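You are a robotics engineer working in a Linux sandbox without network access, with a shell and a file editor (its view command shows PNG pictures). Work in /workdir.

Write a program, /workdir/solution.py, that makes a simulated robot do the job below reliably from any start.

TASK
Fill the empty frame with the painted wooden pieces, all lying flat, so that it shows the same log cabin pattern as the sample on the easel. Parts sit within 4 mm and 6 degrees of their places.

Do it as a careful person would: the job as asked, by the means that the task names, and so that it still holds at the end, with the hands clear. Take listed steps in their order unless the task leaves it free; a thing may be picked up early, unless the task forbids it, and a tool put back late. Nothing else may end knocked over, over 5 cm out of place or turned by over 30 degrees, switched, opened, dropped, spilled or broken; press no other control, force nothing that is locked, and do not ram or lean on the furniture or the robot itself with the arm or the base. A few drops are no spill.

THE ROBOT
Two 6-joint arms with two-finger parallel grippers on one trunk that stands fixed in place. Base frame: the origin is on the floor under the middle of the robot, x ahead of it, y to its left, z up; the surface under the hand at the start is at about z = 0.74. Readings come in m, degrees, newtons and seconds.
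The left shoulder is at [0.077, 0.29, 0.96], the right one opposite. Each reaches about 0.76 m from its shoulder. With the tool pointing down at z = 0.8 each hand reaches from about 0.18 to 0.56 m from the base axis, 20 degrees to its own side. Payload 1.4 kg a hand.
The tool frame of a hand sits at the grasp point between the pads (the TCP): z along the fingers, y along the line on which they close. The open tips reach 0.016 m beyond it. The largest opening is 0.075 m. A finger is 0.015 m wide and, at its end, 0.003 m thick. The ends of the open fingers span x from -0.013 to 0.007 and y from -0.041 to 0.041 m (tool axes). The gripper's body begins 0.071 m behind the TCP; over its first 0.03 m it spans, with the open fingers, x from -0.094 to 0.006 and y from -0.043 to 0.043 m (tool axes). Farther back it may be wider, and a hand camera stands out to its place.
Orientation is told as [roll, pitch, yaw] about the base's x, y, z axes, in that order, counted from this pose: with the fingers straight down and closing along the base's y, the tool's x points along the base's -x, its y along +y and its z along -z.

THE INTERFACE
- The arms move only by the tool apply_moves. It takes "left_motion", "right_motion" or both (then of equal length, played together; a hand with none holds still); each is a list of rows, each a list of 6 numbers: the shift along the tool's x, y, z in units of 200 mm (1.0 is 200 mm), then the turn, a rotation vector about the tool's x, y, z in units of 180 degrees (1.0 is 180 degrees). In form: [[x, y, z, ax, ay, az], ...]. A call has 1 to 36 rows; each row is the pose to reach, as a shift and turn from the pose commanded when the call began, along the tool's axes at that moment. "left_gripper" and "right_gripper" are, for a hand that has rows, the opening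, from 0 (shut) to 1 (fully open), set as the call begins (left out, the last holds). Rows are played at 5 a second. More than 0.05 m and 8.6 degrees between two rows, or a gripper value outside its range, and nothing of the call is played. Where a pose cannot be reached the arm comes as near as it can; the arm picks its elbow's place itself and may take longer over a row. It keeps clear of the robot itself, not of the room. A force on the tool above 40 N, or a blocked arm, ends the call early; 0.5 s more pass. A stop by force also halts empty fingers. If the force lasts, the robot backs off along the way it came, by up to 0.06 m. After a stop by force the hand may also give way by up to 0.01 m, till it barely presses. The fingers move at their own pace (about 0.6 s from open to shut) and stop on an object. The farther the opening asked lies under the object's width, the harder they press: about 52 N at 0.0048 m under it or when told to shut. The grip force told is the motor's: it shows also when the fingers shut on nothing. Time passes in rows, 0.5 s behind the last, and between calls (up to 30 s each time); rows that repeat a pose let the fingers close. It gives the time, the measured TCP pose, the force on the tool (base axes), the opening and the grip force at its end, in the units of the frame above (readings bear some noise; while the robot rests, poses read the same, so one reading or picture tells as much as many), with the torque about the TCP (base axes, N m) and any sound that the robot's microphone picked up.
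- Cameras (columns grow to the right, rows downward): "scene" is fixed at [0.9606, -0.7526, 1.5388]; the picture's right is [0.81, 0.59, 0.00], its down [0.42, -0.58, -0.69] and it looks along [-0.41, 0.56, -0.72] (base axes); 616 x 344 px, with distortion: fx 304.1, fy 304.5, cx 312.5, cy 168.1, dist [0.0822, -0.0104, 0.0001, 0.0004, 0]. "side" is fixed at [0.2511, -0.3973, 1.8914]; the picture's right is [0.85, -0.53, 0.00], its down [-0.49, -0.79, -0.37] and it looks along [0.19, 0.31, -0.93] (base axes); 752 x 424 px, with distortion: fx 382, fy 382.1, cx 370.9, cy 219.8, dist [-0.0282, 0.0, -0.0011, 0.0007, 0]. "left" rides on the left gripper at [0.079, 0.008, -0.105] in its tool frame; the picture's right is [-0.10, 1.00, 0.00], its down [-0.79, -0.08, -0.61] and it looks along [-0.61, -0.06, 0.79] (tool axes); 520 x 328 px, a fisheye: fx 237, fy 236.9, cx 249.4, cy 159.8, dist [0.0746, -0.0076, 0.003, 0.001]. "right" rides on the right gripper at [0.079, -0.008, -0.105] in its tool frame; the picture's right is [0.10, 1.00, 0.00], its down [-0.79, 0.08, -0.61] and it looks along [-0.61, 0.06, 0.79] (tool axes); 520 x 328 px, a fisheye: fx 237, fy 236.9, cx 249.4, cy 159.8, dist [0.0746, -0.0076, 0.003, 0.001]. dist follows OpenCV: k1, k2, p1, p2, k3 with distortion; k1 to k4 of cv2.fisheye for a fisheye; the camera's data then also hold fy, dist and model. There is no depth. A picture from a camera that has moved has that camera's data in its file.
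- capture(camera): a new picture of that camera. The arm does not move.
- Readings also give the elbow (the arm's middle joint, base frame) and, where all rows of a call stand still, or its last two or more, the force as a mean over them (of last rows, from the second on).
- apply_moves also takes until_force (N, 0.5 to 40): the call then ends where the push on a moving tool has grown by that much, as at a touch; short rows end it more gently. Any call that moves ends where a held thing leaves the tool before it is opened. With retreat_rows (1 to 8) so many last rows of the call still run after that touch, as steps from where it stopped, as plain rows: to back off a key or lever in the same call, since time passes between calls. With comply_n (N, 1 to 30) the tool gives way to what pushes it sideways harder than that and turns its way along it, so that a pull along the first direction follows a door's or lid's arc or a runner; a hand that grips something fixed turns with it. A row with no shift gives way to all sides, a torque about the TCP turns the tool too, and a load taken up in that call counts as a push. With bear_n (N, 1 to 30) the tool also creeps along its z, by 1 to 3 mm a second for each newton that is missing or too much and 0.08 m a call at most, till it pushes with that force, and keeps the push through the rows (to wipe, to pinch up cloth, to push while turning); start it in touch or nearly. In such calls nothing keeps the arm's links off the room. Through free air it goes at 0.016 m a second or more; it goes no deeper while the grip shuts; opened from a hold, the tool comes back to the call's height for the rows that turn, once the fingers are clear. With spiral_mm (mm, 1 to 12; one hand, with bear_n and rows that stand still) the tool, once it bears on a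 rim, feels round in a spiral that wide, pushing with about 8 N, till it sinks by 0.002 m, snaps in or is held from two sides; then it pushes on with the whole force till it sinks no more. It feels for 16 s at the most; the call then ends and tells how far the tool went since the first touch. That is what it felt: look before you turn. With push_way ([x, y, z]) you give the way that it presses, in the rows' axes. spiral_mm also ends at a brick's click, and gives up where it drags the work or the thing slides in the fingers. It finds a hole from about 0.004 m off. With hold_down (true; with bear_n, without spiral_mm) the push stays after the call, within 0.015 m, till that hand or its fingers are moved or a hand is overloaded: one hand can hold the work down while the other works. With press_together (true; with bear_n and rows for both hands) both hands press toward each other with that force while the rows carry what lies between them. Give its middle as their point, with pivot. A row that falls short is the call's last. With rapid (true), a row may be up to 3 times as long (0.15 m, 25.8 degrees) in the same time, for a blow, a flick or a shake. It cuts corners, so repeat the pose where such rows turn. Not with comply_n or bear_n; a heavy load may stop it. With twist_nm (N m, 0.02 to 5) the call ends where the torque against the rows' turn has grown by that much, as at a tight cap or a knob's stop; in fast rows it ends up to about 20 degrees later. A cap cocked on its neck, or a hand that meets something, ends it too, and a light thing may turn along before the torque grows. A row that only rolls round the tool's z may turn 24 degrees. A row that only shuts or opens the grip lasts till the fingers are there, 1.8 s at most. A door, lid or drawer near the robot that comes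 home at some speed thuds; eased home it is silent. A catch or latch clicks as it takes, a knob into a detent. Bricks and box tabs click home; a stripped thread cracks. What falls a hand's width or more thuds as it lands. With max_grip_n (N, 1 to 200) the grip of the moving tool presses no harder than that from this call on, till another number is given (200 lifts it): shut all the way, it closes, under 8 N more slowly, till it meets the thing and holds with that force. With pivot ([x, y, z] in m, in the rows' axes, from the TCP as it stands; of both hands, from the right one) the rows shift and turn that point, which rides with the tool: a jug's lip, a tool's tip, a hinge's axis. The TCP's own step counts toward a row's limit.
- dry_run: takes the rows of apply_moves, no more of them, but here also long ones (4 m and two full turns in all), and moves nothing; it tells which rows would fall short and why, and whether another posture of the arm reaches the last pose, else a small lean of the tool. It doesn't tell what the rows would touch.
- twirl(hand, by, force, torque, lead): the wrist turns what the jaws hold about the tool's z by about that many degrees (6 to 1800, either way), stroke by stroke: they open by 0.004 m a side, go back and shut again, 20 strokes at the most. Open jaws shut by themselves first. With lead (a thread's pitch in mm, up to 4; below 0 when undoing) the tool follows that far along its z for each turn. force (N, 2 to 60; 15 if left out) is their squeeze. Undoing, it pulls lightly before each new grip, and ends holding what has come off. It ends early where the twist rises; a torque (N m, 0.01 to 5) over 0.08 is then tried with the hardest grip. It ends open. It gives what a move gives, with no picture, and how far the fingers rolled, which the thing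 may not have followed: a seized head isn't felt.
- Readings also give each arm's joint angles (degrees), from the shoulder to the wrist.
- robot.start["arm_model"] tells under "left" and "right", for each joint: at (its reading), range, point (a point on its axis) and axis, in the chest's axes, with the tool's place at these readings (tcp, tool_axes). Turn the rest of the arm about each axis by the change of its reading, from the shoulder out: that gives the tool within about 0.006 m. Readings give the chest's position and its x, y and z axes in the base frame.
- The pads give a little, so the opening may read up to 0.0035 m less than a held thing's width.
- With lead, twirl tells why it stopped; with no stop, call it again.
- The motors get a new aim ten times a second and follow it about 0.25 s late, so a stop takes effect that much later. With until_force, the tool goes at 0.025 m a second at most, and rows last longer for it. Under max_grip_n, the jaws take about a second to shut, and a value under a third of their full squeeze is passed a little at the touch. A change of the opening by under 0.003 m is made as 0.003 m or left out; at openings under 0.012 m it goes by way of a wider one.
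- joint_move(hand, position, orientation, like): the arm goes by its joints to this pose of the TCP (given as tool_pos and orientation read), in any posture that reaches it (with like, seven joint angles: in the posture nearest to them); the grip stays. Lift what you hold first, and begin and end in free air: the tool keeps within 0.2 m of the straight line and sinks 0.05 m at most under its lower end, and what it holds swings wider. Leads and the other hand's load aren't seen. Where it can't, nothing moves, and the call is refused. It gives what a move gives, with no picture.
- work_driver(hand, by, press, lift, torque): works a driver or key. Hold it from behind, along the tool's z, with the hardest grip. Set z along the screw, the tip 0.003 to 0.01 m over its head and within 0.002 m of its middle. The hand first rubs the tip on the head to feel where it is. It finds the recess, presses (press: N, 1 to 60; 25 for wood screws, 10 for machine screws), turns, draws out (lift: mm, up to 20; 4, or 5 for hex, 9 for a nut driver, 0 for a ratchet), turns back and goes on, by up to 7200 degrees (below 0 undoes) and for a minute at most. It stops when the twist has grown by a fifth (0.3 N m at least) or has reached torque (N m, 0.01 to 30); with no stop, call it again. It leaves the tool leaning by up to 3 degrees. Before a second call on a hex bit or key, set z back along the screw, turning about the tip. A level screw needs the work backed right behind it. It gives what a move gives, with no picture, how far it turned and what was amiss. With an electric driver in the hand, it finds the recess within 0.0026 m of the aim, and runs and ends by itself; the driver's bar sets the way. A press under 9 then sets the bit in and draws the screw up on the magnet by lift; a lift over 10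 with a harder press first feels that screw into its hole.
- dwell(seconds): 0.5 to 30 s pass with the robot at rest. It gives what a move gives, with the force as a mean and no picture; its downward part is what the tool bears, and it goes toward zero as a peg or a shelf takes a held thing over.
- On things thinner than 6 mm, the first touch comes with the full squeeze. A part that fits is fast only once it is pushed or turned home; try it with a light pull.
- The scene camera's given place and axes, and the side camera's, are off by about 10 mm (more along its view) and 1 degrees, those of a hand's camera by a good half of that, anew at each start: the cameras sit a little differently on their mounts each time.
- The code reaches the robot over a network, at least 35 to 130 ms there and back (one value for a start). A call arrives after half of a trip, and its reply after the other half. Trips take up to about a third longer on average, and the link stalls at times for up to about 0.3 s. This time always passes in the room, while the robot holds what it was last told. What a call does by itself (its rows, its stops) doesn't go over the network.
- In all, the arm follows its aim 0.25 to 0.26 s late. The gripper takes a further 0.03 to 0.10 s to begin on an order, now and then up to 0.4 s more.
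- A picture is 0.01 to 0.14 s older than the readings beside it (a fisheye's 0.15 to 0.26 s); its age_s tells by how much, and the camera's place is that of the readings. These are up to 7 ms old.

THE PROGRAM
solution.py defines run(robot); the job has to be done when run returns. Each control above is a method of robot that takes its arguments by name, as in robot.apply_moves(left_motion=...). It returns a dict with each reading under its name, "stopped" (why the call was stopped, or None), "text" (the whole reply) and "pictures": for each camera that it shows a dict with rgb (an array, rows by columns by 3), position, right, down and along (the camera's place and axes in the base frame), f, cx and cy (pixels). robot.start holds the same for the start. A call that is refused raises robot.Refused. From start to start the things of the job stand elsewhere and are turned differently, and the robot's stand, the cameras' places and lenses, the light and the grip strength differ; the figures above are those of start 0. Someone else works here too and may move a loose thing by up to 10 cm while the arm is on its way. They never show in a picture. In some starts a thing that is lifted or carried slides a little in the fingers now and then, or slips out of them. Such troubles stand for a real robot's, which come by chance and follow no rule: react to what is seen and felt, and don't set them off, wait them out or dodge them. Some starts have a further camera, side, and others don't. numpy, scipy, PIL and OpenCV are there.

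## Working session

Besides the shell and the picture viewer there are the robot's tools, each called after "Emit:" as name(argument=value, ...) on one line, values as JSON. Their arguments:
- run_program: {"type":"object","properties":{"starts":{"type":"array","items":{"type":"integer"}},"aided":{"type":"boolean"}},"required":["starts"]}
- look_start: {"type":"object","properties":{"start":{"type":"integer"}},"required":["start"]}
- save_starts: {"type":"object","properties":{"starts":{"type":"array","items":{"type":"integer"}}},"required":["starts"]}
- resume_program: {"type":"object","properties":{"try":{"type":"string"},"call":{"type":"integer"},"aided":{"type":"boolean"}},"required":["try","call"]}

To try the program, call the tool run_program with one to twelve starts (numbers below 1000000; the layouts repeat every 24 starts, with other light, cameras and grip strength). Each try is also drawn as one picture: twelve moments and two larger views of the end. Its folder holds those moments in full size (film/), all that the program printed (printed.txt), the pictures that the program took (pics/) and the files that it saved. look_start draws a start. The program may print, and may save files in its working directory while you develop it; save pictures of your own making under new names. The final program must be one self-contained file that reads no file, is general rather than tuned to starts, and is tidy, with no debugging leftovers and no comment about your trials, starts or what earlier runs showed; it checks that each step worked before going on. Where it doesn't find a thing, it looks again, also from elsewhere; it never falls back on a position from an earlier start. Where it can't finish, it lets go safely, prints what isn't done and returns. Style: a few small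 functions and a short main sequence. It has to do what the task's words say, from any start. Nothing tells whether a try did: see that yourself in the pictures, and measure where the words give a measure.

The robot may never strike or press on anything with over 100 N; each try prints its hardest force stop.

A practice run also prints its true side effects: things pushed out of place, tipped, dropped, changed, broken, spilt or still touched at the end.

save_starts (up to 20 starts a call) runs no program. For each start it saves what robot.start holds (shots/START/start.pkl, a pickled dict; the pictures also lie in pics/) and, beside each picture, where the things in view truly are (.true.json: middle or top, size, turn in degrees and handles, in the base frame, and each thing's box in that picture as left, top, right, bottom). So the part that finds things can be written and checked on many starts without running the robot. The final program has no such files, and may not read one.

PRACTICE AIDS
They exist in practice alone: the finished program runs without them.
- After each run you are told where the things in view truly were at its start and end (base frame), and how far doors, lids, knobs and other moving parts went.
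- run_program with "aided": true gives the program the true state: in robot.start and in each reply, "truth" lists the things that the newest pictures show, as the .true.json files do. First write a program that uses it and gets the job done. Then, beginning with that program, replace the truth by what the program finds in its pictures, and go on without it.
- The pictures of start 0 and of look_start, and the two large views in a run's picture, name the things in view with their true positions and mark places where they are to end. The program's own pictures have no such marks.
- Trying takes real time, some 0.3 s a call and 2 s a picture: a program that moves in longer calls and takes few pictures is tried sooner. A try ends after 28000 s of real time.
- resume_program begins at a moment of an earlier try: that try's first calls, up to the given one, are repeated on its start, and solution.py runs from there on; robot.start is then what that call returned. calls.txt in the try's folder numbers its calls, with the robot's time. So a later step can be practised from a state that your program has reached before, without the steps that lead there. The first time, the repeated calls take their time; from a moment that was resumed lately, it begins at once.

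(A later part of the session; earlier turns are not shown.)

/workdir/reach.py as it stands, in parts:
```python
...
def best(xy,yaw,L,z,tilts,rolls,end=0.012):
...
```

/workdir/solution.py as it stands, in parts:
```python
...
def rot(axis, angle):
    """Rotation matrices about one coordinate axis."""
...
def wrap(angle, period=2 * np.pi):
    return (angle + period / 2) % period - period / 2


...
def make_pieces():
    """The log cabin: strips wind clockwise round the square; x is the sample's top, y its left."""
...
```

```bash
cd /workdir && cp solution.py final_038.py && ls runs/038_start180 runs/038_start180/film | head -40 && cat fin.py && for d in runs/038_*; do echo $d $(wc -c < $d/printed.txt); done; python fin.py 038
```

```text
runs/038_start180:
calls.txt
film
film.png
pics
printed.txt
solution.py

runs/038_start180/film:
00_0s.png
01_33s.png
02_76s.png
03_120s.png
04_171s.png
05_241s.png
06_340s.png
07_471s.png
08_658s.png
09_773s.png
10_905s.png
11_1021s.png
import glob,sys,cv2,numpy as np,os,re
ims=[]
for run in sorted(glob.glob('runs/'+sys.argv[1]+'_*')):
    fs=sorted((f for f in glob.glob(run+'/pics/*.png') if re.search('_(left|right)',f)),key=lambda f:int(os.path.basename(f).split('_')[0]))
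    im=cv2.imread(fs[-1])[:260,80:440].copy(); cv2.putText(im,run[5:],(4,250),0,.55,(255,255,0),2); ims.append(im)
ims+=[ims[0]*0]*(-len(ims)%4); cv2.imwrite('v/a.png',np.vstack([np.hstack(ims[i:i+4]) for i in range(0,len(ims),4)]))
runs/038_start168 0
runs/038_start180 0
runs/038_start181 0
runs/038_start182 0
runs/038_start183 0
runs/038_start184 0
runs/038_start185 0
runs/038_start186 0
runs/038_start187 0
runs/038_start188 0
runs/038_start189 0
runs/038_start190 0
```

View /workdir/runs/038_start188/film.png

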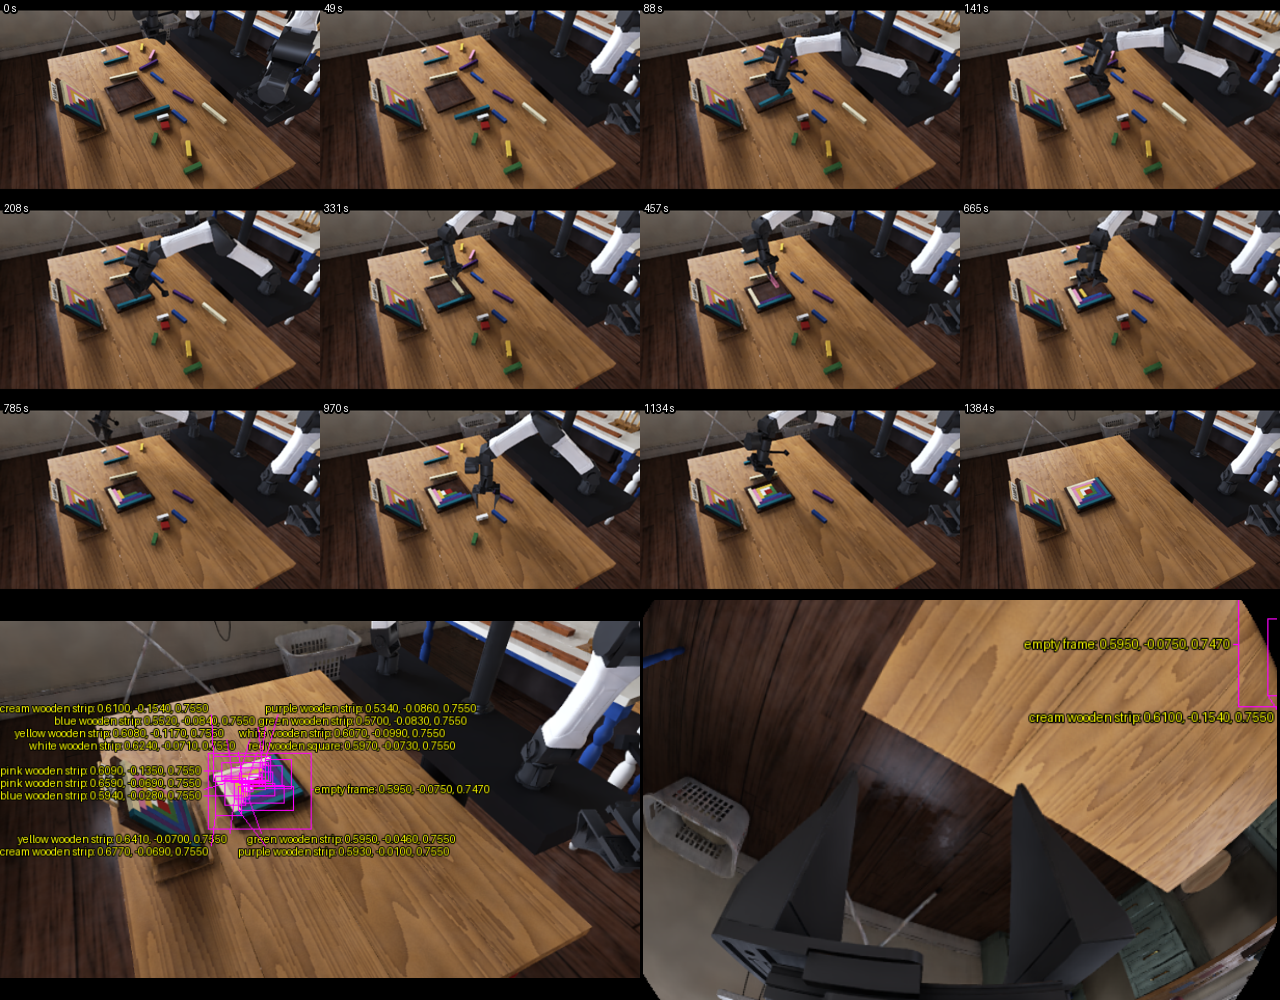

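```bash
cd /workdir && cat > meas.py <<'E'
import numpy as np,sys
from solution import make_pieces,rot,wrap
P=make_pieces()
for line in open(sys.argv[1]):
    name,*rows=line.strip().split(';'); rows=np.array([[float(x) for x in r.split()] for r in rows])
    f,ps=rows[0],rows[1:]; best=None
    for k in range(4):
        yaw=np.radians(f[2]+90*k); R=rot(2,yaw)[:2,:2]
        d=np.array([(p[:2]-f[:2])@R-1000*q.slot[0] for p,q in zip(ps,P)])
        a=[abs(wrap(p[2]-np.degrees(yaw)-90*q.slot[1],90 if q is P[0] else 180)) for p,q in zip(ps,P)]
        c=np.hypot(*d.T)
        if best is None or c.max()<best[0]: best=(c.max(),c.mean(),max(a),np.degrees(wrap(yaw)),d.mean(0).round(1),int(c.argmax()))
    print(name,'max %.1f mean %.1f mm, angle %.0f, pattern top at %.0f deg'%best[:4],*best[4:])
E
cat > t038.txt <<'E'
168;488 -149 178;490 -147 -92;517 -148 88;498 -174 -2;462 -155 88;491 -120 178;534 -149 -92;497 -192 178;444 -155 88;491 -102 -2;552 -150 -92;496 -211 178;426 -154 -92;490 -85 -2;570 -151 -92;495 -230 -2
180;510 -40 -86;512 -38 -176;539 -36 94;523 -65 4;485 -49 -86;510 -11 -176;556 -35 94;524 -83 4;467 -50 94;509 6 -176;574 -34 94;525 -100 -176;449 -52 94;507 24 4;592 -33 -86;526 -119 4
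181;510 -70 -90;512 -69 180;539 -69 -90;521 -96 180;485 -78 90;511 -41 0;557 -68 -90;520 -114 0;466 -77 90;512 -23 0;574 -69 90;520 -132 0;448 -77 90;511 -6 0;592 -69 90;520 -150 180
182;571 -59 175;573 -57 -5;600 -59 85;579 -85 175;545 -64 85;575 -30 -5;617 -61 -95;577 -103 175;527 -62 85;577 -12 -5;635 -63 85;576 -121 175;509 -61 -95;578 5 175;653 -65 -95;574 -139 175
183;437 -395 -135;440 -395 45;459 -414 45;427 -420 135;414 -382 45;459 -375 135;472 -426 45;414 -433 135;401 -369 -135;471 -363 135;484 -439 -135;402 -445 -45;388 -357 -135;483 -350 -45;497 -451 45;388 -459 -45
184;548 32 -91;550 33 179;577 33 -91;558 6 -1;523 25 89;550 60 -1;595 33 -91;558 -12 -1;505 25 89;550 78 179;612 32 89;558 -30 179;486 25 89;549 96 179;630 32 -91;557 -49 179
185;510 31 -90;511 32 -180;539 32 -90;521 5 -180;485 23 -90;511 59 0;557 32 -90;521 -13 0;467 23 90;512 77 -180;575 32 -90;521 -31 -180;449 23 -90;511 95 0;592 32 90;521 -49 -180
186;455 -116 167;457 -115 77;483 -121 -103;460 -143 167;429 -118 -102;463 -88 167;501 -125 77;455 -161 -13;411 -114 77;466 -71 -13;518 -129 77;451 -178 167;393 -110 -103;470 -54 -13;535 -133 -103;447 -196 167
187;510 -70 -90;511 -68 0;538 -68 89;520 -96 0;485 -77 90;512 -41 0;557 -68 -90;521 -113 180;467 -77 -90;511 -23 0;574 -68 -90;520 -131 0;449 -77 -90;511 -5 180;592 -68 -90;520 -149 0
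188;595 -75 93;597 -73 -87;624 -71 93;607 -99 3;570 -83 93;595 -46 3;641 -70 -87;608 -117 3;552 -84 93;594 -28 -177;659 -69 93;609 -135 3;534 -86 -87;593 -10 -177;677 -69 93;610 -154 -177
189;406 -78 -3;406 -76 87;433 -78 -93;414 -104 -3;379 -84 87;408 -50 177;452 -79 87;413 -122 -3;361 -83 -93;409 -32 177;470 -80 87;412 -140 177;343 -82 87;409 -14 -3;488 -81 -93;411 -158 -3
190;525 -66 -103;527 -64 -13;553 -70 -103;530 -92 167;498 -67 -103;533 -38 -13;570 -74 77;525 -110 167;481 -63 77;536 -21 167;588 -79 77;521 -128 167;463 -59 77;540 -3 167;605 -82 -103;517 -146 167
E
python meas.py t038.txt
```

```text
168 max 3.0 mean 2.1 mm, angle 0, pattern top at -2 deg [1.3 1.6] 2
180 max 3.0 mean 2.3 mm, angle 0, pattern top at 4 deg [1.7 1.5] 1
181 max 2.8 mean 2.0 mm, angle 0, pattern top at 0 deg [1.4 1.3] 5
182 max 3.2 mean 2.3 mm, angle 0, pattern top at -5 deg [1.4 1.8] 1
183 max 3.3 mean 2.6 mm, angle 0, pattern top at -45 deg [1.5 2.1] 10
184 max 2.7 mean 2.0 mm, angle 0, pattern top at -1 deg [1.5 1.2] 5
185 max 2.2 mean 2.0 mm, angle 0, pattern top at 0 deg [1.7 1. ] 7
186 max 2.7 mean 2.0 mm, angle 1, pattern top at -13 deg [1.3 1.4] 2
187 max 2.8 mean 2.4 mm, angle 1, pattern top at 0 deg [1.4 1.9] 7
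188 max 3.3 mean 2.7 mm, angle 0, pattern top at 3 deg [1.6 2.1] 1
189 max 2.0 mean 1.5 mm, angle 0, pattern top at -3 deg [0.4 1.4] 0
190 max 3.3 mean 2.3 mm, angle 0, pattern top at -13 deg [1.1 2. ] 2
```

View /workdir/v/a.png

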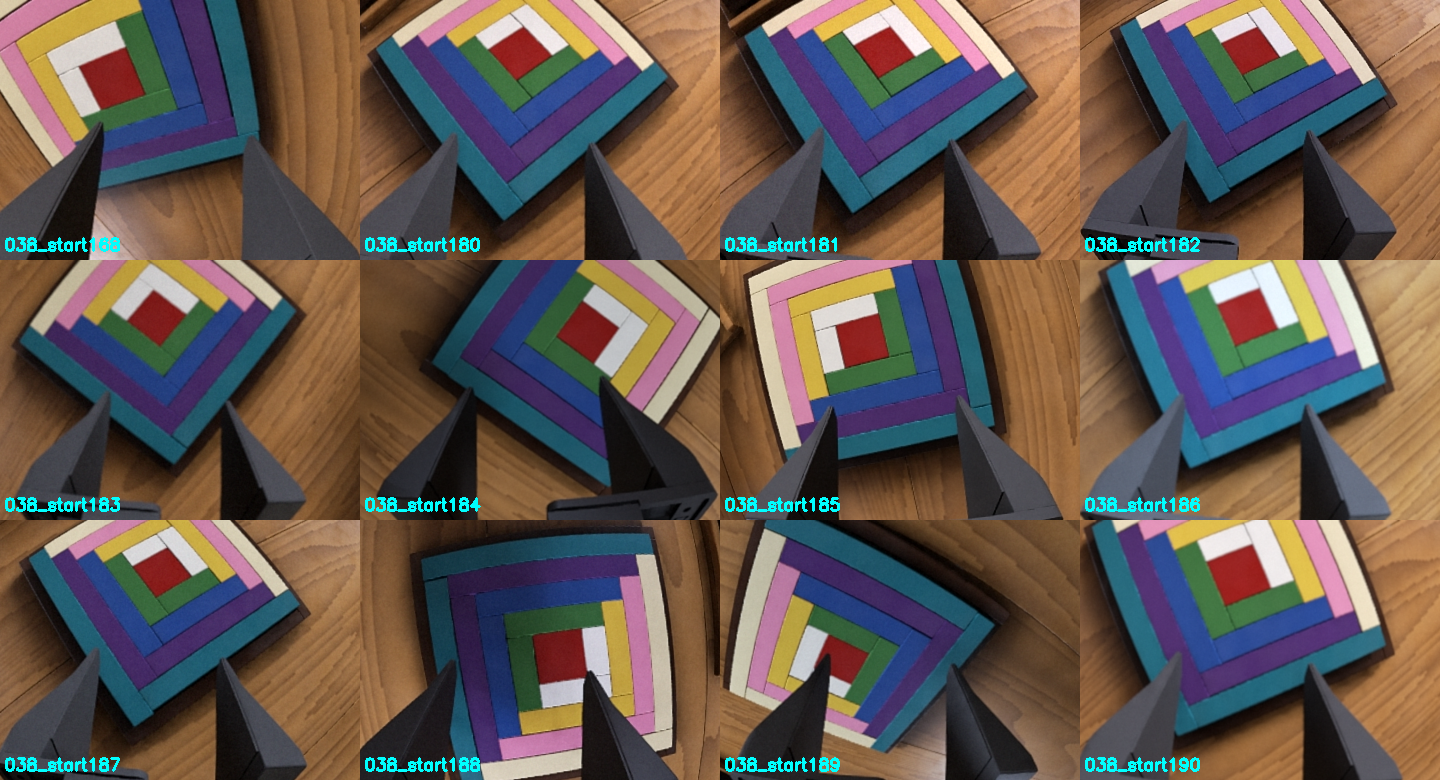

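Emit:
run_program(starts=[191,193,194,195,196,197,198,199,200,201,202,203], aided=false)

```text
start 191: the program ran to its end; ended at 1057 s after 616 calls; force stops 0; side effects: none; picture: runs/039_start191/film.png
truly, at the start (base frame, m): empty frame middle [0.514, -0.147, 0.747], turned -110.0 degrees; red wooden square middle [0.698, 0.181, 0.749], turned 57.0 degrees; white wooden strip middle [0.437, -0.432, 0.749], turned -46.0 degrees; white wooden strip middle [0.741, 0.114, 0.749], turned -7.0 degrees; green wooden strip middle [0.612, 0.166, 0.749], turned 164.0 degrees; green wooden strip middle [0.523, 0.366, 0.749], turned -49.0 degrees; yellow wooden strip middle [0.459, 0.385, 0.749], turned -99.0 degrees; yellow wooden strip middle [0.529, -0.452, 0.749], turned -4.0 degrees; blue wooden strip middle [0.351, 0.169, 0.749], turned -120.0 degrees; blue wooden strip middle [0.301, -0.16, 0.749], turned 29.0 degrees; pink wooden strip middle [0.434, -0.373, 0.749], turned -179.0 degrees; pink wooden strip middle [0.564, -0.587, 0.749], turned -17.0 degrees; purple wooden strip middle [0.527, 0.058, 0.749], turned 5.0 degrees; purple wooden strip middle [0.674, -0.345, 0.749], turned 172.0 degrees; cream wooden strip middle [0.487, 0.284, 0.749], turned -16.0 degrees; cream wooden strip middle [0.245, -0.434, 0.749], turned -136.0 degrees
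truly, at the end (base frame, m): empty frame middle [0.514, -0.147, 0.747], turned -110.0 degrees; red wooden square middle [0.516, -0.146, 0.755], turned -20.0 degrees; white wooden strip middle [0.541, -0.155, 0.755], turned 70.0 degrees; white wooden strip middle [0.515, -0.174, 0.755], turned 160.0 degrees; green wooden strip middle [0.488, -0.145, 0.755], turned -110.0 degrees; green wooden strip middle [0.525, -0.12, 0.755], turned -20.0 degrees; yellow wooden strip middle [0.558, -0.161, 0.755], turned 70.0 degrees; yellow wooden strip middle [0.509, -0.191, 0.755], turned -20.0 degrees; blue wooden strip middle [0.471, -0.139, 0.755], turned -110.0 degrees; blue wooden strip middle [0.531, -0.104, 0.755], turned -20.0 degrees; pink wooden strip middle [0.575, -0.167, 0.755], turned -110.0 degrees; pink wooden strip middle [0.502, -0.208, 0.755], turned -20.0 degrees; purple wooden strip middle [0.453, -0.133, 0.755], turned 70.0 degrees; purple wooden strip middle [0.537, -0.087, 0.755], turned 160.0 degrees; cream wooden strip middle [0.591, -0.174, 0.755], turned -110.0 degrees; cream wooden strip middle [0.496, -0.225, 0.755], turned 160.0 degrees

start 193: the program ran to its end; ended at 1204 s after 674 calls; force stops 0; side effects: none; picture: runs/039_start193/film.png
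truly, at the start (base frame, m): empty frame middle [0.569, -0.139, 0.747], turned 11.0 degrees; red wooden square middle [0.31, 0.06, 0.749], turned -125.0 degrees; white wooden strip middle [0.322, -0.182, 0.749], turned -141.0 degrees; white wooden strip middle [0.566, 0.069, 0.749], turned -141.0 degrees; green wooden strip middle [0.313, 0.2, 0.749], turned -22.0 degrees; green wooden strip middle [0.499, 0.038, 0.749], turned -98.0 degrees; yellow wooden strip middle [0.372, 0.119, 0.749], turned -83.0 degrees; yellow wooden strip middle [0.449, -0.612, 0.749], turned -85.0 degrees; blue wooden strip middle [0.375, -0.052, 0.749], turned -119.0 degrees; blue wooden strip middle [0.665, -0.357, 0.749], turned 155.0 degrees; pink wooden strip middle [0.33, -0.3, 0.749], turned -69.0 degrees; pink wooden strip middle [0.323, -0.503, 0.749], turned 113.0 degrees; purple wooden strip middle [0.507, 0.351, 0.749], turned -57.0 degrees; purple wooden strip middle [0.476, -0.434, 0.749], turned 0.0 degrees; cream wooden strip middle [0.506, 0.193, 0.749], turned 138.0 degrees; cream wooden strip middle [0.464, -0.334, 0.749], turned 35.0 degrees
truly, at the end (base frame, m): empty frame middle [0.571, -0.136, 0.747], turned 10.0 degrees; red wooden square middle [0.572, -0.134, 0.755], turned -170.0 degrees; white wooden strip middle [0.599, -0.129, 0.755], turned 100.0 degrees; white wooden strip middle [0.586, -0.158, 0.755], turned -170.0 degrees; green wooden strip middle [0.548, -0.148, 0.755], turned 100.0 degrees; green wooden strip middle [0.567, -0.107, 0.755], turned -170.0 degrees; yellow wooden strip middle [0.616, -0.126, 0.755], turned -80.0 degrees; yellow wooden strip middle [0.589, -0.177, 0.755], turned 10.0 degrees; blue wooden strip middle [0.53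, -0.151, 0.755], turned -80.0 degrees; blue wooden strip middle [0.564, -0.09, 0.755], turned -170.0 degrees; pink wooden strip middle [0.634, -0.123, 0.755], turned -80.0 degrees; pink wooden strip middle [0.592, -0.194, 0.755], turned -170.0 degrees; purple wooden strip middle [0.512, -0.154, 0.755], turned -80.0 degrees; purple wooden strip middle [0.56, -0.072, 0.755], turned 10.0 degrees; cream wooden strip middle [0.651, -0.12, 0.755], turned 100.0 degrees; cream wooden strip middle [0.595, -0.212, 0.755], turned 10.0 degrees

start 194: the program ran to its end; ended at 1042 s after 571 calls; force stops 0; side effects: none; picture: runs/039_start194/film.png
truly, at the start (base frame, m): empty frame middle [0.529, 0.042, 0.747], turned -88.0 degrees; red wooden square middle [0.707, 0.439, 0.749], turned -52.0 degrees; white wooden strip middle [0.281, -0.157, 0.749], turned -87.0 degrees; white wooden strip middle [0.606, 0.289, 0.749], turned -19.0 degrees; green wooden strip middle [0.589, 0.504, 0.749], turned -64.0 degrees; green wooden strip middle [0.615, 0.437, 0.749], turned -8.0 degrees; yellow wooden strip middle [0.51, 0.334, 0.749], turned -158.0 degrees; yellow wooden strip middle [0.299, -0.271, 0.749], turned 139.0 degrees; blue wooden strip middle [0.359, 0.545, 0.749], turned -90.0 degrees; blue wooden strip middle [0.308, -0.05, 0.749], turned -18.0 degrees; pink wooden strip middle [0.286, 0.074, 0.749], turned 132.0 degrees; pink wooden strip middle [0.581, -0.418, 0.749], turned -36.0 degrees; purple wooden strip middle [0.27, 0.31, 0.749], turned -108.0 degrees; purple wooden strip middle [0.644, -0.231, 0.749], turned -110.0 degrees; cream wooden strip middle [0.455, 0.45, 0.749], turned 119.0 degrees; cream wooden strip middle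 [0.47, -0.162, 0.749], turned -45.0 degrees
truly, at the end (base frame, m): empty frame middle [0.53, 0.042, 0.747], turned -88.0 degrees; red wooden square middle [0.531, 0.044, 0.755], turned -88.0 degrees; white wooden strip middle [0.558, 0.045, 0.755], turned -88.0 degrees; white wooden strip middle [0.541, 0.017, 0.755], turned 2.0 degrees; green wooden strip middle [0.504, 0.034, 0.755], turned 92.0 degrees; green wooden strip middle [0.53, 0.071, 0.755], turned 2.0 degrees; yellow wooden strip middle [0.576, 0.045, 0.755], turned 92.0 degrees; yellow wooden strip middle [0.541, -0.001, 0.755], turned -178.0 degrees; blue wooden strip middle [0.486, 0.033, 0.755], turned 92.0 degrees; blue wooden strip middle [0.529, 0.089, 0.755], turned 2.0 degrees; pink wooden strip middle [0.594, 0.045, 0.755], turned -88.0 degrees; pink wooden strip middle [0.542, -0.019, 0.755], turned 2.0 degrees; purple wooden strip middle [0.468, 0.032, 0.755], turned 92.0 degrees; purple wooden strip middle [0.529, 0.106, 0.755], turned 2.0 degrees; cream wooden strip middle [0.612, 0.046, 0.755], turned 92.0 degrees; cream wooden strip middle [0.542, -0.038, 0.755], turned 2.0 degrees

start 195: the program ran to its end; ended at 909 s after 559 calls; force stops 0; side effects: none; picture: runs/039_start195/film.png
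truly, at the start (base frame, m): empty frame middle [0.381, -0.044, 0.747], turned -92.0 degrees; red wooden square middle [0.671, 0.177, 0.749], turned 91.0 degrees; white wooden strip middle [0.446, -0.353, 0.749], turned -56.0 degrees; white wooden strip middle [0.557, -0.144, 0.749], turned 26.0 degrees; green wooden strip middle [0.395, 0.431, 0.749], turned -94.0 degrees; green wooden strip middle [0.488, 0.407, 0.749], turned -27.0 degrees; yellow wooden strip middle [0.376, 0.138, 0.749], turned 57.0 degrees; yellow wooden strip middle [0.693, -0.266, 0.749], turned 30.0 degrees; blue wooden strip middle [0.528, 0.321, 0.749], turned 37.0 degrees; blue wooden strip middle [0.456, -0.262, 0.749], turned -177.0 degrees; pink wooden strip middle [0.687, -0.178, 0.749], turned 178.0 degrees; pink wooden strip middle [0.461, -0.521, 0.749], turned 22.0 degrees; purple wooden strip middle [0.511, 0.213, 0.749], turned -15.0 degrees; purple wooden strip middle [0.328, -0.27, 0.749], turned -60.0 degrees; cream wooden strip middle [0.319, 0.253, 0.749], turned 144.0 degrees; cream wooden strip middle [0.475, -0.2, 0.749], turned -8.0 degrees
truly, at the end (base frame, m): empty frame middle [0.381, -0.044, 0.747], turned -92.0 degrees; red wooden square middle [0.382, -0.042, 0.755], turned 178.0 degrees; white wooden strip middle [0.409, -0.043, 0.755], turned 88.0 degrees; white wooden strip middle [0.39, -0.069, 0.755], turned -2.0 degrees; green wooden strip middle [0.355, -0.05, 0.755], turned 88.0 degrees; green wooden strip middle [0.384, -0.015, 0.755], turned -2.0 degrees; yellow wooden strip middle [0.428, -0.043, 0.755], turned -92.0 degrees; yellow wooden strip middle [0.39, -0.087, 0.755], turned -2.0 degrees; blue wooden strip middle [0.337, -0.05,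 0.755], turned -92.0 degrees; blue wooden strip middle [0.384, 0.003, 0.755], turned 178.0 degrees; pink wooden strip middle [0.446, -0.044, 0.755], turned -92.0 degrees; pink wooden strip middle [0.39, -0.105, 0.755], turned -2.0 degrees; purple wooden strip middle [0.32, -0.049, 0.755], turned -92.0 degrees; purple wooden strip middle [0.384, 0.021, 0.755], turned -2.0 degrees; cream wooden strip middle [0.463, -0.045, 0.755], turned 88.0 degrees; cream wooden strip middle [0.389, -0.124, 0.755], turned -2.0 degrees

start 196: the program ran to its end; ended at 921 s after 526 calls; force stops 0; side effects: none; picture: runs/039_start196/film.png
truly, at the start (base frame, m): empty frame middle [0.498, -0.141, 0.747], turned -88.0 degrees; red wooden square middle [0.572, 0.018, 0.749], turned -40.0 degrees; white wooden strip middle [0.258, -0.439, 0.749], turned 97.0 degrees; white wooden strip middle [0.567, 0.255, 0.749], turned 77.0 degrees; green wooden strip middle [0.247, 0.014, 0.749], turned 112.0 degrees; green wooden strip middle [0.465, 0.313, 0.749], turned 109.0 degrees; yellow wooden strip middle [0.415, 0.09, 0.749], turned 90.0 degrees; yellow wooden strip middle [0.397, -0.492, 0.749], turned -33.0 degrees; blue wooden strip middle [0.446, 0.229, 0.749], turned -175.0 degrees; blue wooden strip middle [0.334, -0.338, 0.749], turned 167.0 degrees; pink wooden strip middle [0.455, -0.306, 0.749], turned -31.0 degrees; pink wooden strip middle [0.556, -0.597, 0.749], turned -86.0 degrees; purple wooden strip middle [0.562, 0.131, 0.749], turned -180.0 degrees; purple wooden strip middle [0.606, -0.457, 0.749], turned 139.0 degrees; cream wooden strip middle [0.346, 0.324, 0.749], turned -24.0 degrees; cream wooden strip middle [0.611,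 -0.32, 0.749], turned 168.0 degrees
truly, at the end (base frame, m): empty frame middle [0.498, -0.141, 0.747], turned -88.0 degrees; red wooden square middle [0.5, -0.139, 0.755], turned -88.0 degrees; white wooden strip middle [0.526, -0.139, 0.755], turned -88.0 degrees; white wooden strip middle [0.509, -0.166, 0.755], turned 1.0 degrees; green wooden strip middle [0.473, -0.149, 0.755], turned 92.0 degrees; green wooden strip middle [0.499, -0.113, 0.755], turned -178.0 degrees; yellow wooden strip middle [0.544, -0.138, 0.755], turned 92.0 degrees; yellow wooden strip middle [0.51, -0.184, 0.755], turned 1.0 degrees; blue wooden strip middle [0.455, -0.15, 0.755], turned 92.0 degrees; blue wooden strip middle [0.497, -0.095, 0.755], turned -178.0 degrees; pink wooden strip middle [0.562, -0.138, 0.755], turned -88.0 degrees; pink wooden strip middle [0.51, -0.202, 0.755], turned 2.0 degrees; purple wooden strip middle [0.436, -0.151, 0.755], turned 92.0 degrees; purple wooden strip middle [0.497, -0.077, 0.755], turned -178.0 degrees; cream wooden strip middle [0.58, -0.137, 0.755], turned 92.0 degrees; cream wooden strip middle [0.511, -0.221, 0.755], turned -178.0 degrees

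start 197: the program ran to its end; ended at 913 s after 553 calls; force stops 0; side effects: none; picture: runs/039_start197/film.png
truly, at the start (base frame, m): empty frame middle [0.409, 0.043, 0.747], turned -176.0 degrees; red wooden square middle [0.613, 0.128, 0.749], turned -108.0 degrees; white wooden strip middle [0.379, -0.2, 0.749], turned -74.0 degrees; white wooden strip middle [0.64, 0.353, 0.749], turned 76.0 degrees; green wooden strip middle [0.563, 0.277, 0.749], turned -144.0 degrees; green wooden strip middle [0.734, 0.381, 0.749], turned 171.0 degrees; yellow wooden strip middle [0.401, 0.308, 0.749], turned 55.0 degrees; yellow wooden strip middle [0.466, -0.248, 0.749], turned 151.0 degrees; blue wooden strip middle [0.297, 0.489, 0.749], turned -170.0 degrees; blue wooden strip middle [0.418, -0.49, 0.749], turned -140.0 degrees; pink wooden strip middle [0.719, -0.267, 0.749], turned -123.0 degrees; pink wooden strip middle [0.43, -0.41, 0.749], turned 3.0 degrees; purple wooden strip middle [0.494, 0.307, 0.749], turned -84.0 degrees; purple wooden strip middle [0.547, -0.158, 0.749], turned -152.0 degrees; cream wooden strip middle [0.311, 0.3, 0.749], turned 92.0 degrees; cream wooden strip middle [0.626, 0.002, 0.749], turned 106.0 degrees
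truly, at the end (base frame, m): empty frame middle [0.409, 0.044, 0.747], turned -176.0 degrees; red wooden square middle [0.41, 0.045, 0.755], turned -176.0 degrees; white wooden strip middle [0.437, 0.047, 0.755], turned -86.0 degrees; white wooden strip middle [0.421, 0.019, 0.755], turned -176.0 degrees; green wooden strip middle [0.384, 0.035, 0.755], turned 94.0 degrees; green wooden strip middle [0.408, 0.072, 0.755], turned -176.0 degrees; yellow wooden strip middle [0.455, 0.049, 0.755], turned -86.0 degrees; yellow wooden strip middle [0.422, 0.001, 0.755], turned -176.0 degrees; blue wooden strip middle [0.366, 0.033, 0.755], turned 94.0 degrees; blue wooden strip middle [0.406, 0.09, 0.755], turned -176.0 degrees; pink wooden strip middle [0.473, 0.05, 0.755], turned -86.0 degrees; pink wooden strip middle [0.423, -0.017, 0.755], turned 4.0 degrees; purple wooden strip middle [0.348, 0.032, 0.755], turned 94.0 degrees; purple wooden strip middle [0.404, 0.108, 0.755], turned -176.0 degrees; cream wooden strip middle [0.49, 0.051, 0.755], turned -86.0 degrees; cream wooden strip middle [0.425, -0.035, 0.755], turned -176.0 degrees

start 198: the program ran to its end; ended at 1239 s after 672 calls; force stops 0; side effects: none; picture: runs/039_start198/film.png
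truly, at the start (base frame, m): empty frame middle [0.544, -0.066, 0.747], turned -90.0 degrees; red wooden square middle [0.54, 0.106, 0.749], turned 154.0 degrees; white wooden strip middle [0.461, -0.204, 0.749], turned -36.0 degrees; white wooden strip middle [0.616, 0.201, 0.749], turned -122.0 degrees; green wooden strip middle [0.406, 0.349, 0.749], turned 174.0 degrees; green wooden strip middle [0.664, 0.341, 0.749], turned 16.0 degrees; yellow wooden strip middle [0.424, 0.112, 0.749], turned 140.0 degrees; yellow wooden strip middle [0.729, -0.338, 0.749], turned 102.0 degrees; blue wooden strip middle [0.516, 0.256, 0.749], turned -15.0 degrees; blue wooden strip middle [0.394, -0.102, 0.749], turned 102.0 degrees; pink wooden strip middle [0.719, -0.203, 0.749], turned 175.0 degrees; pink wooden strip middle [0.573, -0.469, 0.749], turned 6.0 degrees; purple wooden strip middle [0.526, 0.422, 0.749], turned 127.0 degrees; purple wooden strip middle [0.765, -0.442, 0.749], turned 167.0 degrees; cream wooden strip middle [0.748, 0.242, 0.749], turned -89.0 degrees; cream wooden strip middle [0.537, -0.321, 0.749], turned 11.0 degrees
truly, at the end (base frame, m): empty frame middle [0.544, -0.065, 0.747], turned -90.0 degrees; red wooden square middle [0.546, -0.063, 0.755], turned 89.0 degrees; white wooden strip middle [0.573, -0.063, 0.755], turned -91.0 degrees; white wooden strip middle [0.555, -0.09, 0.755], turned -1.0 degrees; green wooden strip middle [0.519, -0.072, 0.755], turned -91.0 degrees; green wooden strip middle [0.546, -0.036, 0.755], turned 0.0 degrees; yellow wooden strip middle [0.591, -0.063, 0.755], turned 90.0 degrees; yellow wooden strip middle [0.554, -0.108, 0.755], turned 180.0 degrees; blue wooden strip middle [0.501, -0.072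, 0.755], turned -91.0 degrees; blue wooden strip middle [0.546, -0.018, 0.755], turned 0.0 degrees; pink wooden strip middle [0.609, -0.064, 0.755], turned -90.0 degrees; pink wooden strip middle [0.554, -0.126, 0.755], turned 0.0 degrees; purple wooden strip middle [0.483, -0.072, 0.755], turned 90.0 degrees; purple wooden strip middle [0.546, 0.0, 0.755], turned 0.0 degrees; cream wooden strip middle [0.627, -0.064, 0.755], turned -90.0 degrees; cream wooden strip middle [0.554, -0.144, 0.755], turned 0.0 degrees

start 199: the program ran to its end; ended at 1166 s after 651 calls; force stops 0; side effects: none; picture: runs/039_start199/film.png
truly, at the start (base frame, m): empty frame middle [0.536, 0.061, 0.747], turned -88.0 degrees; red wooden square middle [0.533, 0.313, 0.749], turned -68.0 degrees; white wooden strip middle [0.712, -0.351, 0.749], turned -22.0 degrees; white wooden strip middle [0.418, 0.223, 0.749], turned -4.0 degrees; green wooden strip middle [0.445, 0.304, 0.749], turned 5.0 degrees; green wooden strip middle [0.39, 0.396, 0.749], turned 83.0 degrees; yellow wooden strip middle [0.29, 0.247, 0.749], turned -60.0 degrees; yellow wooden strip middle [0.22, -0.02, 0.749], turned -180.0 degrees; blue wooden strip middle [0.766, 0.254, 0.749], turned -123.0 degrees; blue wooden strip middle [0.5, -0.505, 0.749], turned 146.0 degrees; pink wooden strip middle [0.311, -0.36, 0.749], turned -109.0 degrees; pink wooden strip middle [0.461, -0.412, 0.749], turned 2.0 degrees; purple wooden strip middle [0.616, 0.474, 0.749], turned -159.0 degrees; purple wooden strip middle [0.636, -0.274, 0.749], turned 178.0 degrees; cream wooden strip middle [0.388, 0.516, 0.749], turned -14.0 degrees; cream wooden strip middle [0.462, -0.2, 0.749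], turned 35.0 degrees
truly, at the end (base frame, m): empty frame middle [0.537, 0.062, 0.747], turned -88.0 degrees; red wooden square middle [0.538, 0.063, 0.755], turned 1.0 degrees; white wooden strip middle [0.565, 0.064, 0.755], turned 91.0 degrees; white wooden strip middle [0.548, 0.036, 0.755], turned 2.0 degrees; green wooden strip middle [0.512, 0.053, 0.755], turned -88.0 degrees; green wooden strip middle [0.538, 0.09, 0.755], turned 2.0 degrees; yellow wooden strip middle [0.583, 0.065, 0.755], turned 92.0 degrees; yellow wooden strip middle [0.549, 0.019, 0.755], turned -178.0 degrees; blue wooden strip middle [0.494, 0.052, 0.755], turned 92.0 degrees; blue wooden strip middle [0.536, 0.108, 0.755], turned 2.0 degrees; pink wooden strip middle [0.601, 0.065, 0.755], turned 92.0 degrees; pink wooden strip middle [0.549, 0.0, 0.755], turned 2.0 degrees; purple wooden strip middle [0.475, 0.052, 0.755], turned 92.0 degrees; purple wooden strip middle [0.536, 0.126, 0.755], turned 2.0 degrees; cream wooden strip middle [0.619, 0.066, 0.755], turned -88.0 degrees; cream wooden strip middle [0.55, -0.017, 0.755], turned 2.0 degrees

start 200: the program ran to its end; ended at 1392 s after 774 calls; force stops 0; side effects: none; picture: runs/039_start200/film.png
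truly, at the start (base frame, m): empty frame middle [0.548, 0.05, 0.747], turned -93.0 degrees; red wooden square middle [0.503, 0.249, 0.749], turned 76.0 degrees; white wooden strip middle [0.404, -0.154, 0.749], turned -142.0 degrees; white wooden strip middle [0.572, 0.262, 0.749], turned -74.0 degrees; green wooden strip middle [0.368, 0.5, 0.749], turned 114.0 degrees; green wooden strip middle [0.561, 0.555, 0.749], turned 153.0 degrees; yellow wooden strip middle [0.359, 0.223, 0.749], turned -163.0 degrees; yellow wooden strip middle [0.362, -0.044, 0.749], turned 164.0 degrees; blue wooden strip middle [0.423, 0.401, 0.749], turned -168.0 degrees; blue wooden strip middle [0.742, -0.185, 0.749], turned 24.0 degrees; pink wooden strip middle [0.589, -0.151, 0.749], turned 12.0 degrees; pink wooden strip middle [0.518, -0.313, 0.749], turned -178.0 degrees; purple wooden strip middle [0.753, 0.227, 0.749], turned -56.0 degrees; purple wooden strip middle [0.297, -0.362, 0.749], turned 88.0 degrees; cream wooden strip middle [0.581, 0.384, 0.749], turned 135.0 degrees; cream wooden strip middle [0.553, -0.201, 0.749], turned 4.0 degrees
truly, at the end (base frame, m): empty frame middle [0.549, 0.051, 0.747], turned -92.0 degrees; red wooden square middle [0.551, 0.053, 0.755], turned -93.0 degrees; white wooden strip middle [0.577, 0.051, 0.755], turned -92.0 degrees; white wooden strip middle [0.558, 0.025, 0.755], turned -3.0 degrees; green wooden strip middle [0.523, 0.045, 0.755], turned 87.0 degrees; green wooden strip middle [0.551, 0.079, 0.755], turned 177.0 degrees; yellow wooden strip middle [0.595, 0.051, 0.755], turned -92.0 degrees; yellow wooden strip middle [0.557, 0.007, 0.755], turned 177.0 degrees; blue wooden strip middle [0.505, 0.045,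 0.755], turned 87.0 degrees; blue wooden strip middle [0.552, 0.097, 0.755], turned 178.0 degrees; pink wooden strip middle [0.613, 0.049, 0.755], turned 88.0 degrees; pink wooden strip middle [0.556, -0.011, 0.755], turned 177.0 degrees; purple wooden strip middle [0.487, 0.046, 0.755], turned -93.0 degrees; purple wooden strip middle [0.553, 0.115, 0.755], turned 178.0 degrees; cream wooden strip middle [0.631, 0.049, 0.755], turned 88.0 degrees; cream wooden strip middle [0.555, -0.03, 0.755], turned -3.0 degrees

start 201: the program ran to its end; ended at 1325 s after 698 calls; force stops 0; side effects: none; picture: runs/039_start201/film.png
truly, at the start (base frame, m): empty frame middle [0.55, -0.001, 0.747], turned -91.0 degrees; red wooden square middle [0.374, 0.049, 0.749], turned 144.0 degrees; white wooden strip middle [0.632, -0.154, 0.749], turned -47.0 degrees; white wooden strip middle [0.542, 0.505, 0.749], turned -32.0 degrees; green wooden strip middle [0.468, 0.265, 0.749], turned 150.0 degrees; green wooden strip middle [0.513, 0.164, 0.749], turned -96.0 degrees; yellow wooden strip middle [0.647, 0.208, 0.749], turned 56.0 degrees; yellow wooden strip middle [0.357, -0.365, 0.749], turned -58.0 degrees; blue wooden strip middle [0.423, 0.526, 0.749], turned -107.0 degrees; blue wooden strip middle [0.755, -0.24, 0.749], turned -80.0 degrees; pink wooden strip middle [0.594, -0.316, 0.749], turned 81.0 degrees; pink wooden strip middle [0.476, -0.386, 0.749], turned -81.0 degrees; purple wooden strip middle [0.349, 0.348, 0.749], turned 89.0 degrees; purple wooden strip middle [0.525, -0.338, 0.749], turned -96.0 degrees; cream wooden strip middle [0.54, 0.445, 0.749], turned 1.0 degrees; cream wooden strip middle [0.467, -0.185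, 0.749], turned -162.0 degrees
truly, at the end (base frame, m): empty frame middle [0.551, 0.0, 0.747], turned -91.0 degrees; red wooden square middle [0.553, 0.001, 0.755], turned 89.0 degrees; white wooden strip middle [0.579, 0.0, 0.755], turned -91.0 degrees; white wooden strip middle [0.561, -0.026, 0.755], turned -2.0 degrees; green wooden strip middle [0.525, -0.007, 0.755], turned 88.0 degrees; green wooden strip middle [0.553, 0.029, 0.755], turned -1.0 degrees; yellow wooden strip middle [0.597, 0.0, 0.755], turned -91.0 degrees; yellow wooden strip middle [0.56, -0.044, 0.755], turned -2.0 degrees; blue wooden strip middle [0.507, -0.006, 0.755], turned 89.0 degrees; blue wooden strip middle [0.553, 0.046, 0.755], turned 179.0 degrees; pink wooden strip middle [0.615, 0.0, 0.755], turned 89.0 degrees; pink wooden strip middle [0.56, -0.062, 0.755], turned -2.0 degrees; purple wooden strip middle [0.489, -0.006, 0.755], turned -91.0 degrees; purple wooden strip middle [0.553, 0.064, 0.755], turned 179.0 degrees; cream wooden strip middle [0.633, -0.001, 0.755], turned -91.0 degrees; cream wooden strip middle [0.559, -0.08, 0.755], turned 179.0 degrees

start 202: the program ran to its end; ended at 1170 s after 688 calls; force stops 0; side effects: none; picture: runs/039_start202/film.png
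truly, at the start (base frame, m): empty frame middle [0.415, -0.038, 0.747], turned 89.0 degrees; red wooden square middle [0.259, 0.276, 0.749], turned -164.0 degrees; white wooden strip middle [0.502, -0.215, 0.749], turned 15.0 degrees; white wooden strip middle [0.387, 0.239, 0.749], turned -143.0 degrees; green wooden strip middle [0.341, 0.423, 0.749], turned -139.0 degrees; green wooden strip middle [0.591, 0.43, 0.749], turned -117.0 degrees; yellow wooden strip middle [0.374, 0.166, 0.749], turned -160.0 degrees; yellow wooden strip middle [0.467, -0.321, 0.749], turned 139.0 degrees; blue wooden strip middle [0.467, 0.33, 0.749], turned 162.0 degrees; blue wooden strip middle [0.44, -0.497, 0.749], turned 142.0 degrees; pink wooden strip middle [0.682, -0.088, 0.749], turned -2.0 degrees; pink wooden strip middle [0.665, -0.387, 0.749], turned 140.0 degrees; purple wooden strip middle [0.591, 0.279, 0.749], turned 48.0 degrees; purple wooden strip middle [0.359, -0.3, 0.749], turned -93.0 degrees; cream wooden strip middle [0.601, 0.513, 0.749], turned -167.0 degrees; cream wooden strip middle [0.636, -0.183, 0.749], turned -8.0 degrees
truly, at the end (base frame, m): empty frame middle [0.418, -0.037, 0.747], turned 89.0 degrees; red wooden square middle [0.42, -0.035, 0.755], turned 179.0 degrees; white wooden strip middle [0.446, -0.036, 0.755], turned 88.0 degrees; white wooden strip middle [0.427, -0.062, 0.755], turned 179.0 degrees; green wooden strip middle [0.392, -0.044, 0.755], turned 88.0 degrees; green wooden strip middle [0.42, -0.008, 0.755], turned 179.0 degrees; yellow wooden strip middle [0.464, -0.037, 0.755], turned 89.0 degrees; yellow wooden strip middle [0.427, -0.08, 0.755], turned 178.0 degrees; blue wooden strip middle [0.374, -0.044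, 0.755], turned 89.0 degrees; blue wooden strip middle [0.42, 0.009, 0.755], turned 179.0 degrees; pink wooden strip middle [0.482, -0.038, 0.755], turned 89.0 degrees; pink wooden strip middle [0.426, -0.099, 0.755], turned 178.0 degrees; purple wooden strip middle [0.356, -0.043, 0.755], turned -91.0 degrees; purple wooden strip middle [0.42, 0.027, 0.755], turned 179.0 degrees; cream wooden strip middle [0.5, -0.038, 0.755], turned 89.0 degrees; cream wooden strip middle [0.426, -0.118, 0.755], turned -1.0 degrees

start 203: the program ran to its end; ended at 1271 s after 677 calls; force stops 0; side effects: none; picture: runs/039_start203/film.png
truly, at the start (base frame, m): empty frame middle [0.551, 0.07, 0.747], turned -93.0 degrees; red wooden square middle [0.716, 0.305, 0.749], turned 82.0 degrees; white wooden strip middle [0.416, -0.199, 0.749], turned 107.0 degrees; white wooden strip middle [0.68, 0.495, 0.749], turned 119.0 degrees; green wooden strip middle [0.386, 0.316, 0.749], turned 43.0 degrees; green wooden strip middle [0.59, 0.381, 0.749], turned -62.0 degrees; yellow wooden strip middle [0.357, 0.191, 0.749], turned -107.0 degrees; yellow wooden strip middle [0.524, -0.263, 0.749], turned 64.0 degrees; blue wooden strip middle [0.472, 0.368, 0.749], turned 92.0 degrees; blue wooden strip middle [0.464, -0.127, 0.749], turned -18.0 degrees; pink wooden strip middle [0.585, -0.107, 0.749], turned 26.0 degrees; pink wooden strip middle [0.414, -0.32, 0.749], turned 33.0 degrees; purple wooden strip middle [0.549, 0.285, 0.749], turned -2.0 degrees; purple wooden strip middle [0.352, -0.056, 0.749], turned -63.0 degrees; cream wooden strip middle [0.42, 0.554, 0.749], turned -28.0 degrees; cream wooden strip middle [0.749, -0.151, 0.749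], turned -149.0 degrees
truly, at the end (base frame, m): empty frame middle [0.551, 0.071, 0.747], turned -94.0 degrees; red wooden square middle [0.553, 0.073, 0.755], turned -4.0 degrees; white wooden strip middle [0.58, 0.071, 0.755], turned 86.0 degrees; white wooden strip middle [0.561, 0.045, 0.755], turned -4.0 degrees; green wooden strip middle [0.526, 0.065, 0.755], turned -94.0 degrees; green wooden strip middle [0.555, 0.099, 0.755], turned -4.0 degrees; yellow wooden strip middle [0.598, 0.07, 0.755], turned -94.0 degrees; yellow wooden strip middle [0.559, 0.027, 0.755], turned -4.0 degrees; blue wooden strip middle [0.508, 0.066, 0.755], turned -94.0 degrees; blue wooden strip middle [0.556, 0.117, 0.755], turned -4.0 degrees; pink wooden strip middle [0.616, 0.068, 0.755], turned 86.0 degrees; pink wooden strip middle [0.558, 0.009, 0.755], turned -4.0 degrees; purple wooden strip middle [0.489, 0.067, 0.755], turned -94.0 degrees; purple wooden strip middle [0.557, 0.135, 0.755], turned -4.0 degrees; cream wooden strip middle [0.633, 0.067, 0.755], turned 86.0 degrees; cream wooden strip middle [0.557, -0.009, 0.755], turned -4.0 degrees
```

```bash
cd /workdir && cmp solution.py final_038.py && cmp solution.py runs/039_start203/solution.py && cat runs/039_*/printed.txt | wc -c && cat > t039.txt <<'E'
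191;514 -147 -110;516 -146 -20;541 -155 70;515 -174 160;488 -145 -110;525 -120 -20;558 -161 70;509 -191 -20;471 -139 -110;531 -104 -20;575 -167 -110;502 -208 -20;453 -133 70;537 -87 160;591 -174 -110;496 -225 160
193;571 -136 10;572 -134 -170;599 -129 100;586 -158 -170;548 -148 100;567 -107 -170;616 -126 -80;589 -177 10;530 -151 -80;564 -90 -170;634 -123 -80;592 -194 -170;512 -154 -80;560 -72 10;651 -120 100;595 -212 10
194;530 42 -88;531 44 -88;558 45 -88;541 17 2;504 34 92;530 71 2;576 45 92;541 -1 -178;486 33 92;529 89 2;594 45 -88;542 -19 2;468 32 92;529 106 2;612 46 92;542 -38 2
195;381 -44 -92;382 -42 178;409 -43 88;390 -69 -2;355 -50 88;384 -15 -2;428 -43 -92;390 -87 -2;337 -50 -92;384 3 178;446 -44 -92;390 -105 -2;320 -49 -92;384 21 -2;463 -45 88;389 -124 -2
196;498 -141 -88;500 -139 -88;526 -139 -88;509 -166 1;473 -149 92;499 -113 -178;544 -138 92;510 -184 1;455 -150 92;497 -95 -178;562 -138 -88;510 -202 2;436 -151 92;497 -77 -178;580 -137 92;511 -221 -178
197;409 44 -176;410 45 -176;437 47 -86;421 19 -176;384 35 94;408 72 -176;455 49 -86;422 1 -176;366 33 94;406 90 -176;473 50 -86;423 -17 4;348 32 94;404 108 -176;490 51 -86;425 -35 -176
198;544 -65 -90;546 -63 89;573 -63 -91;555 -90 -1;519 -72 -91;546 -36 0;591 -63 90;554 -108 180;501 -72 -91;546 -18 0;609 -64 -90;554 -126 0;483 -72 90;546 0 0;627 -64 -90;554 -144 0
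199;537 62 -88;538 63 1;565 64 91;548 36 2;512 53 -88;538 90 2;583 65 92;549 19 -178;494 52 92;536 108 2;601 65 92;549 0 2;475 52 92;536 126 2;619 66 -88;550 -17 2
200;549 51 -92;551 53 -93;577 51 -92;558 25 -3;523 45 87;551 79 177;595 51 -92;557 7 177;505 45 87;552 97 178;613 49 88;556 -11 177;487 46 -93;553 115 178;631 49 88;555 -30 -3
201;551 0 -91;553 1 89;579 0 -91;561 -26 -2;525 -7 88;553 29 -1;597 0 -91;560 -44 -2;507 -6 89;553 46 179;615 0 89;560 -62 -2;489 -6 -91;553 64 179;633 -1 -91;559 -80 179
202;418 -37 89;420 -35 179;446 -36 88;427 -62 179;392 -44 88;420 -8 179;464 -37 89;427 -80 178;374 -44 89;420 9 179;482 -38 89;426 -99 178;356 -43 -91;420 27 179;500 -38 89;426 -118 -1
203;551 71 -94;553 73 -4;580 71 86;561 45 -4;526 65 -94;555 99 -4;598 70 -94;559 27 -4;508 66 -94;556 117 -4;616 68 86;558 9 -4;489 67 -94;557 135 -4;633 67 86;557 -9 -4
E
python meas.py t039.txt; python fin.py 039; grep -nE "open\(|pickle|truth|debug|DBG|start [0-9]|trial[s ]+showed" solution.py | head; sed -n 1,12p runs/039_start200/calls.txt | cut -c1-160; grep -il "left the tool\|thud" runs/03[89]_*/calls.txt | wc -l
```

```text
0
191 max 2.7 mean 2.1 mm, angle 0, pattern top at -20 deg [1.2 1.7] 3
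193 max 3.4 mean 2.4 mm, angle 0, pattern top at 10 deg [1.4 1.9] 2
194 max 2.3 mean 1.8 mm, angle 0, pattern top at 2 deg [0.9 1.5] 1
195 max 3.3 mean 2.6 mm, angle 0, pattern top at -2 deg [1.5 2.1] 5
196 max 2.8 mean 1.8 mm, angle 1, pattern top at 2 deg [1.3 1.3] 0
197 max 2.3 mean 1.6 mm, angle 0, pattern top at 4 deg [0.9 1.2] 3
198 max 2.8 mean 2.6 mm, angle 1, pattern top at 0 deg [1.8 1.9] 7
199 max 2.2 mean 1.6 mm, angle 1, pattern top at 2 deg [1.2 1. ] 6
200 max 2.8 mean 1.7 mm, angle 1, pattern top at -2 deg [1.  1.2] 0
201 max 2.5 mean 1.7 mm, angle 1, pattern top at -1 deg [1.1 1.2] 4
202 max 2.8 mean 1.7 mm, angle 1, pattern top at -1 deg [1.  1.3] 0
203 max 3.3 mean 2.6 mm, angle 0, pattern top at -4 deg [2.  1.5] 2
1 1.2 s joint_move
2 2.8 s joint_move
3 3.6 s joint_move
4 3.9 s capture
5 5.0 s joint_move
6 5.4 s capture
7 6.8 s joint_move
8 7.1 s capture
9 8.0 s joint_move
10 8.4 s capture
11 9.5 s joint_move
12 9.8 s capture
0
```

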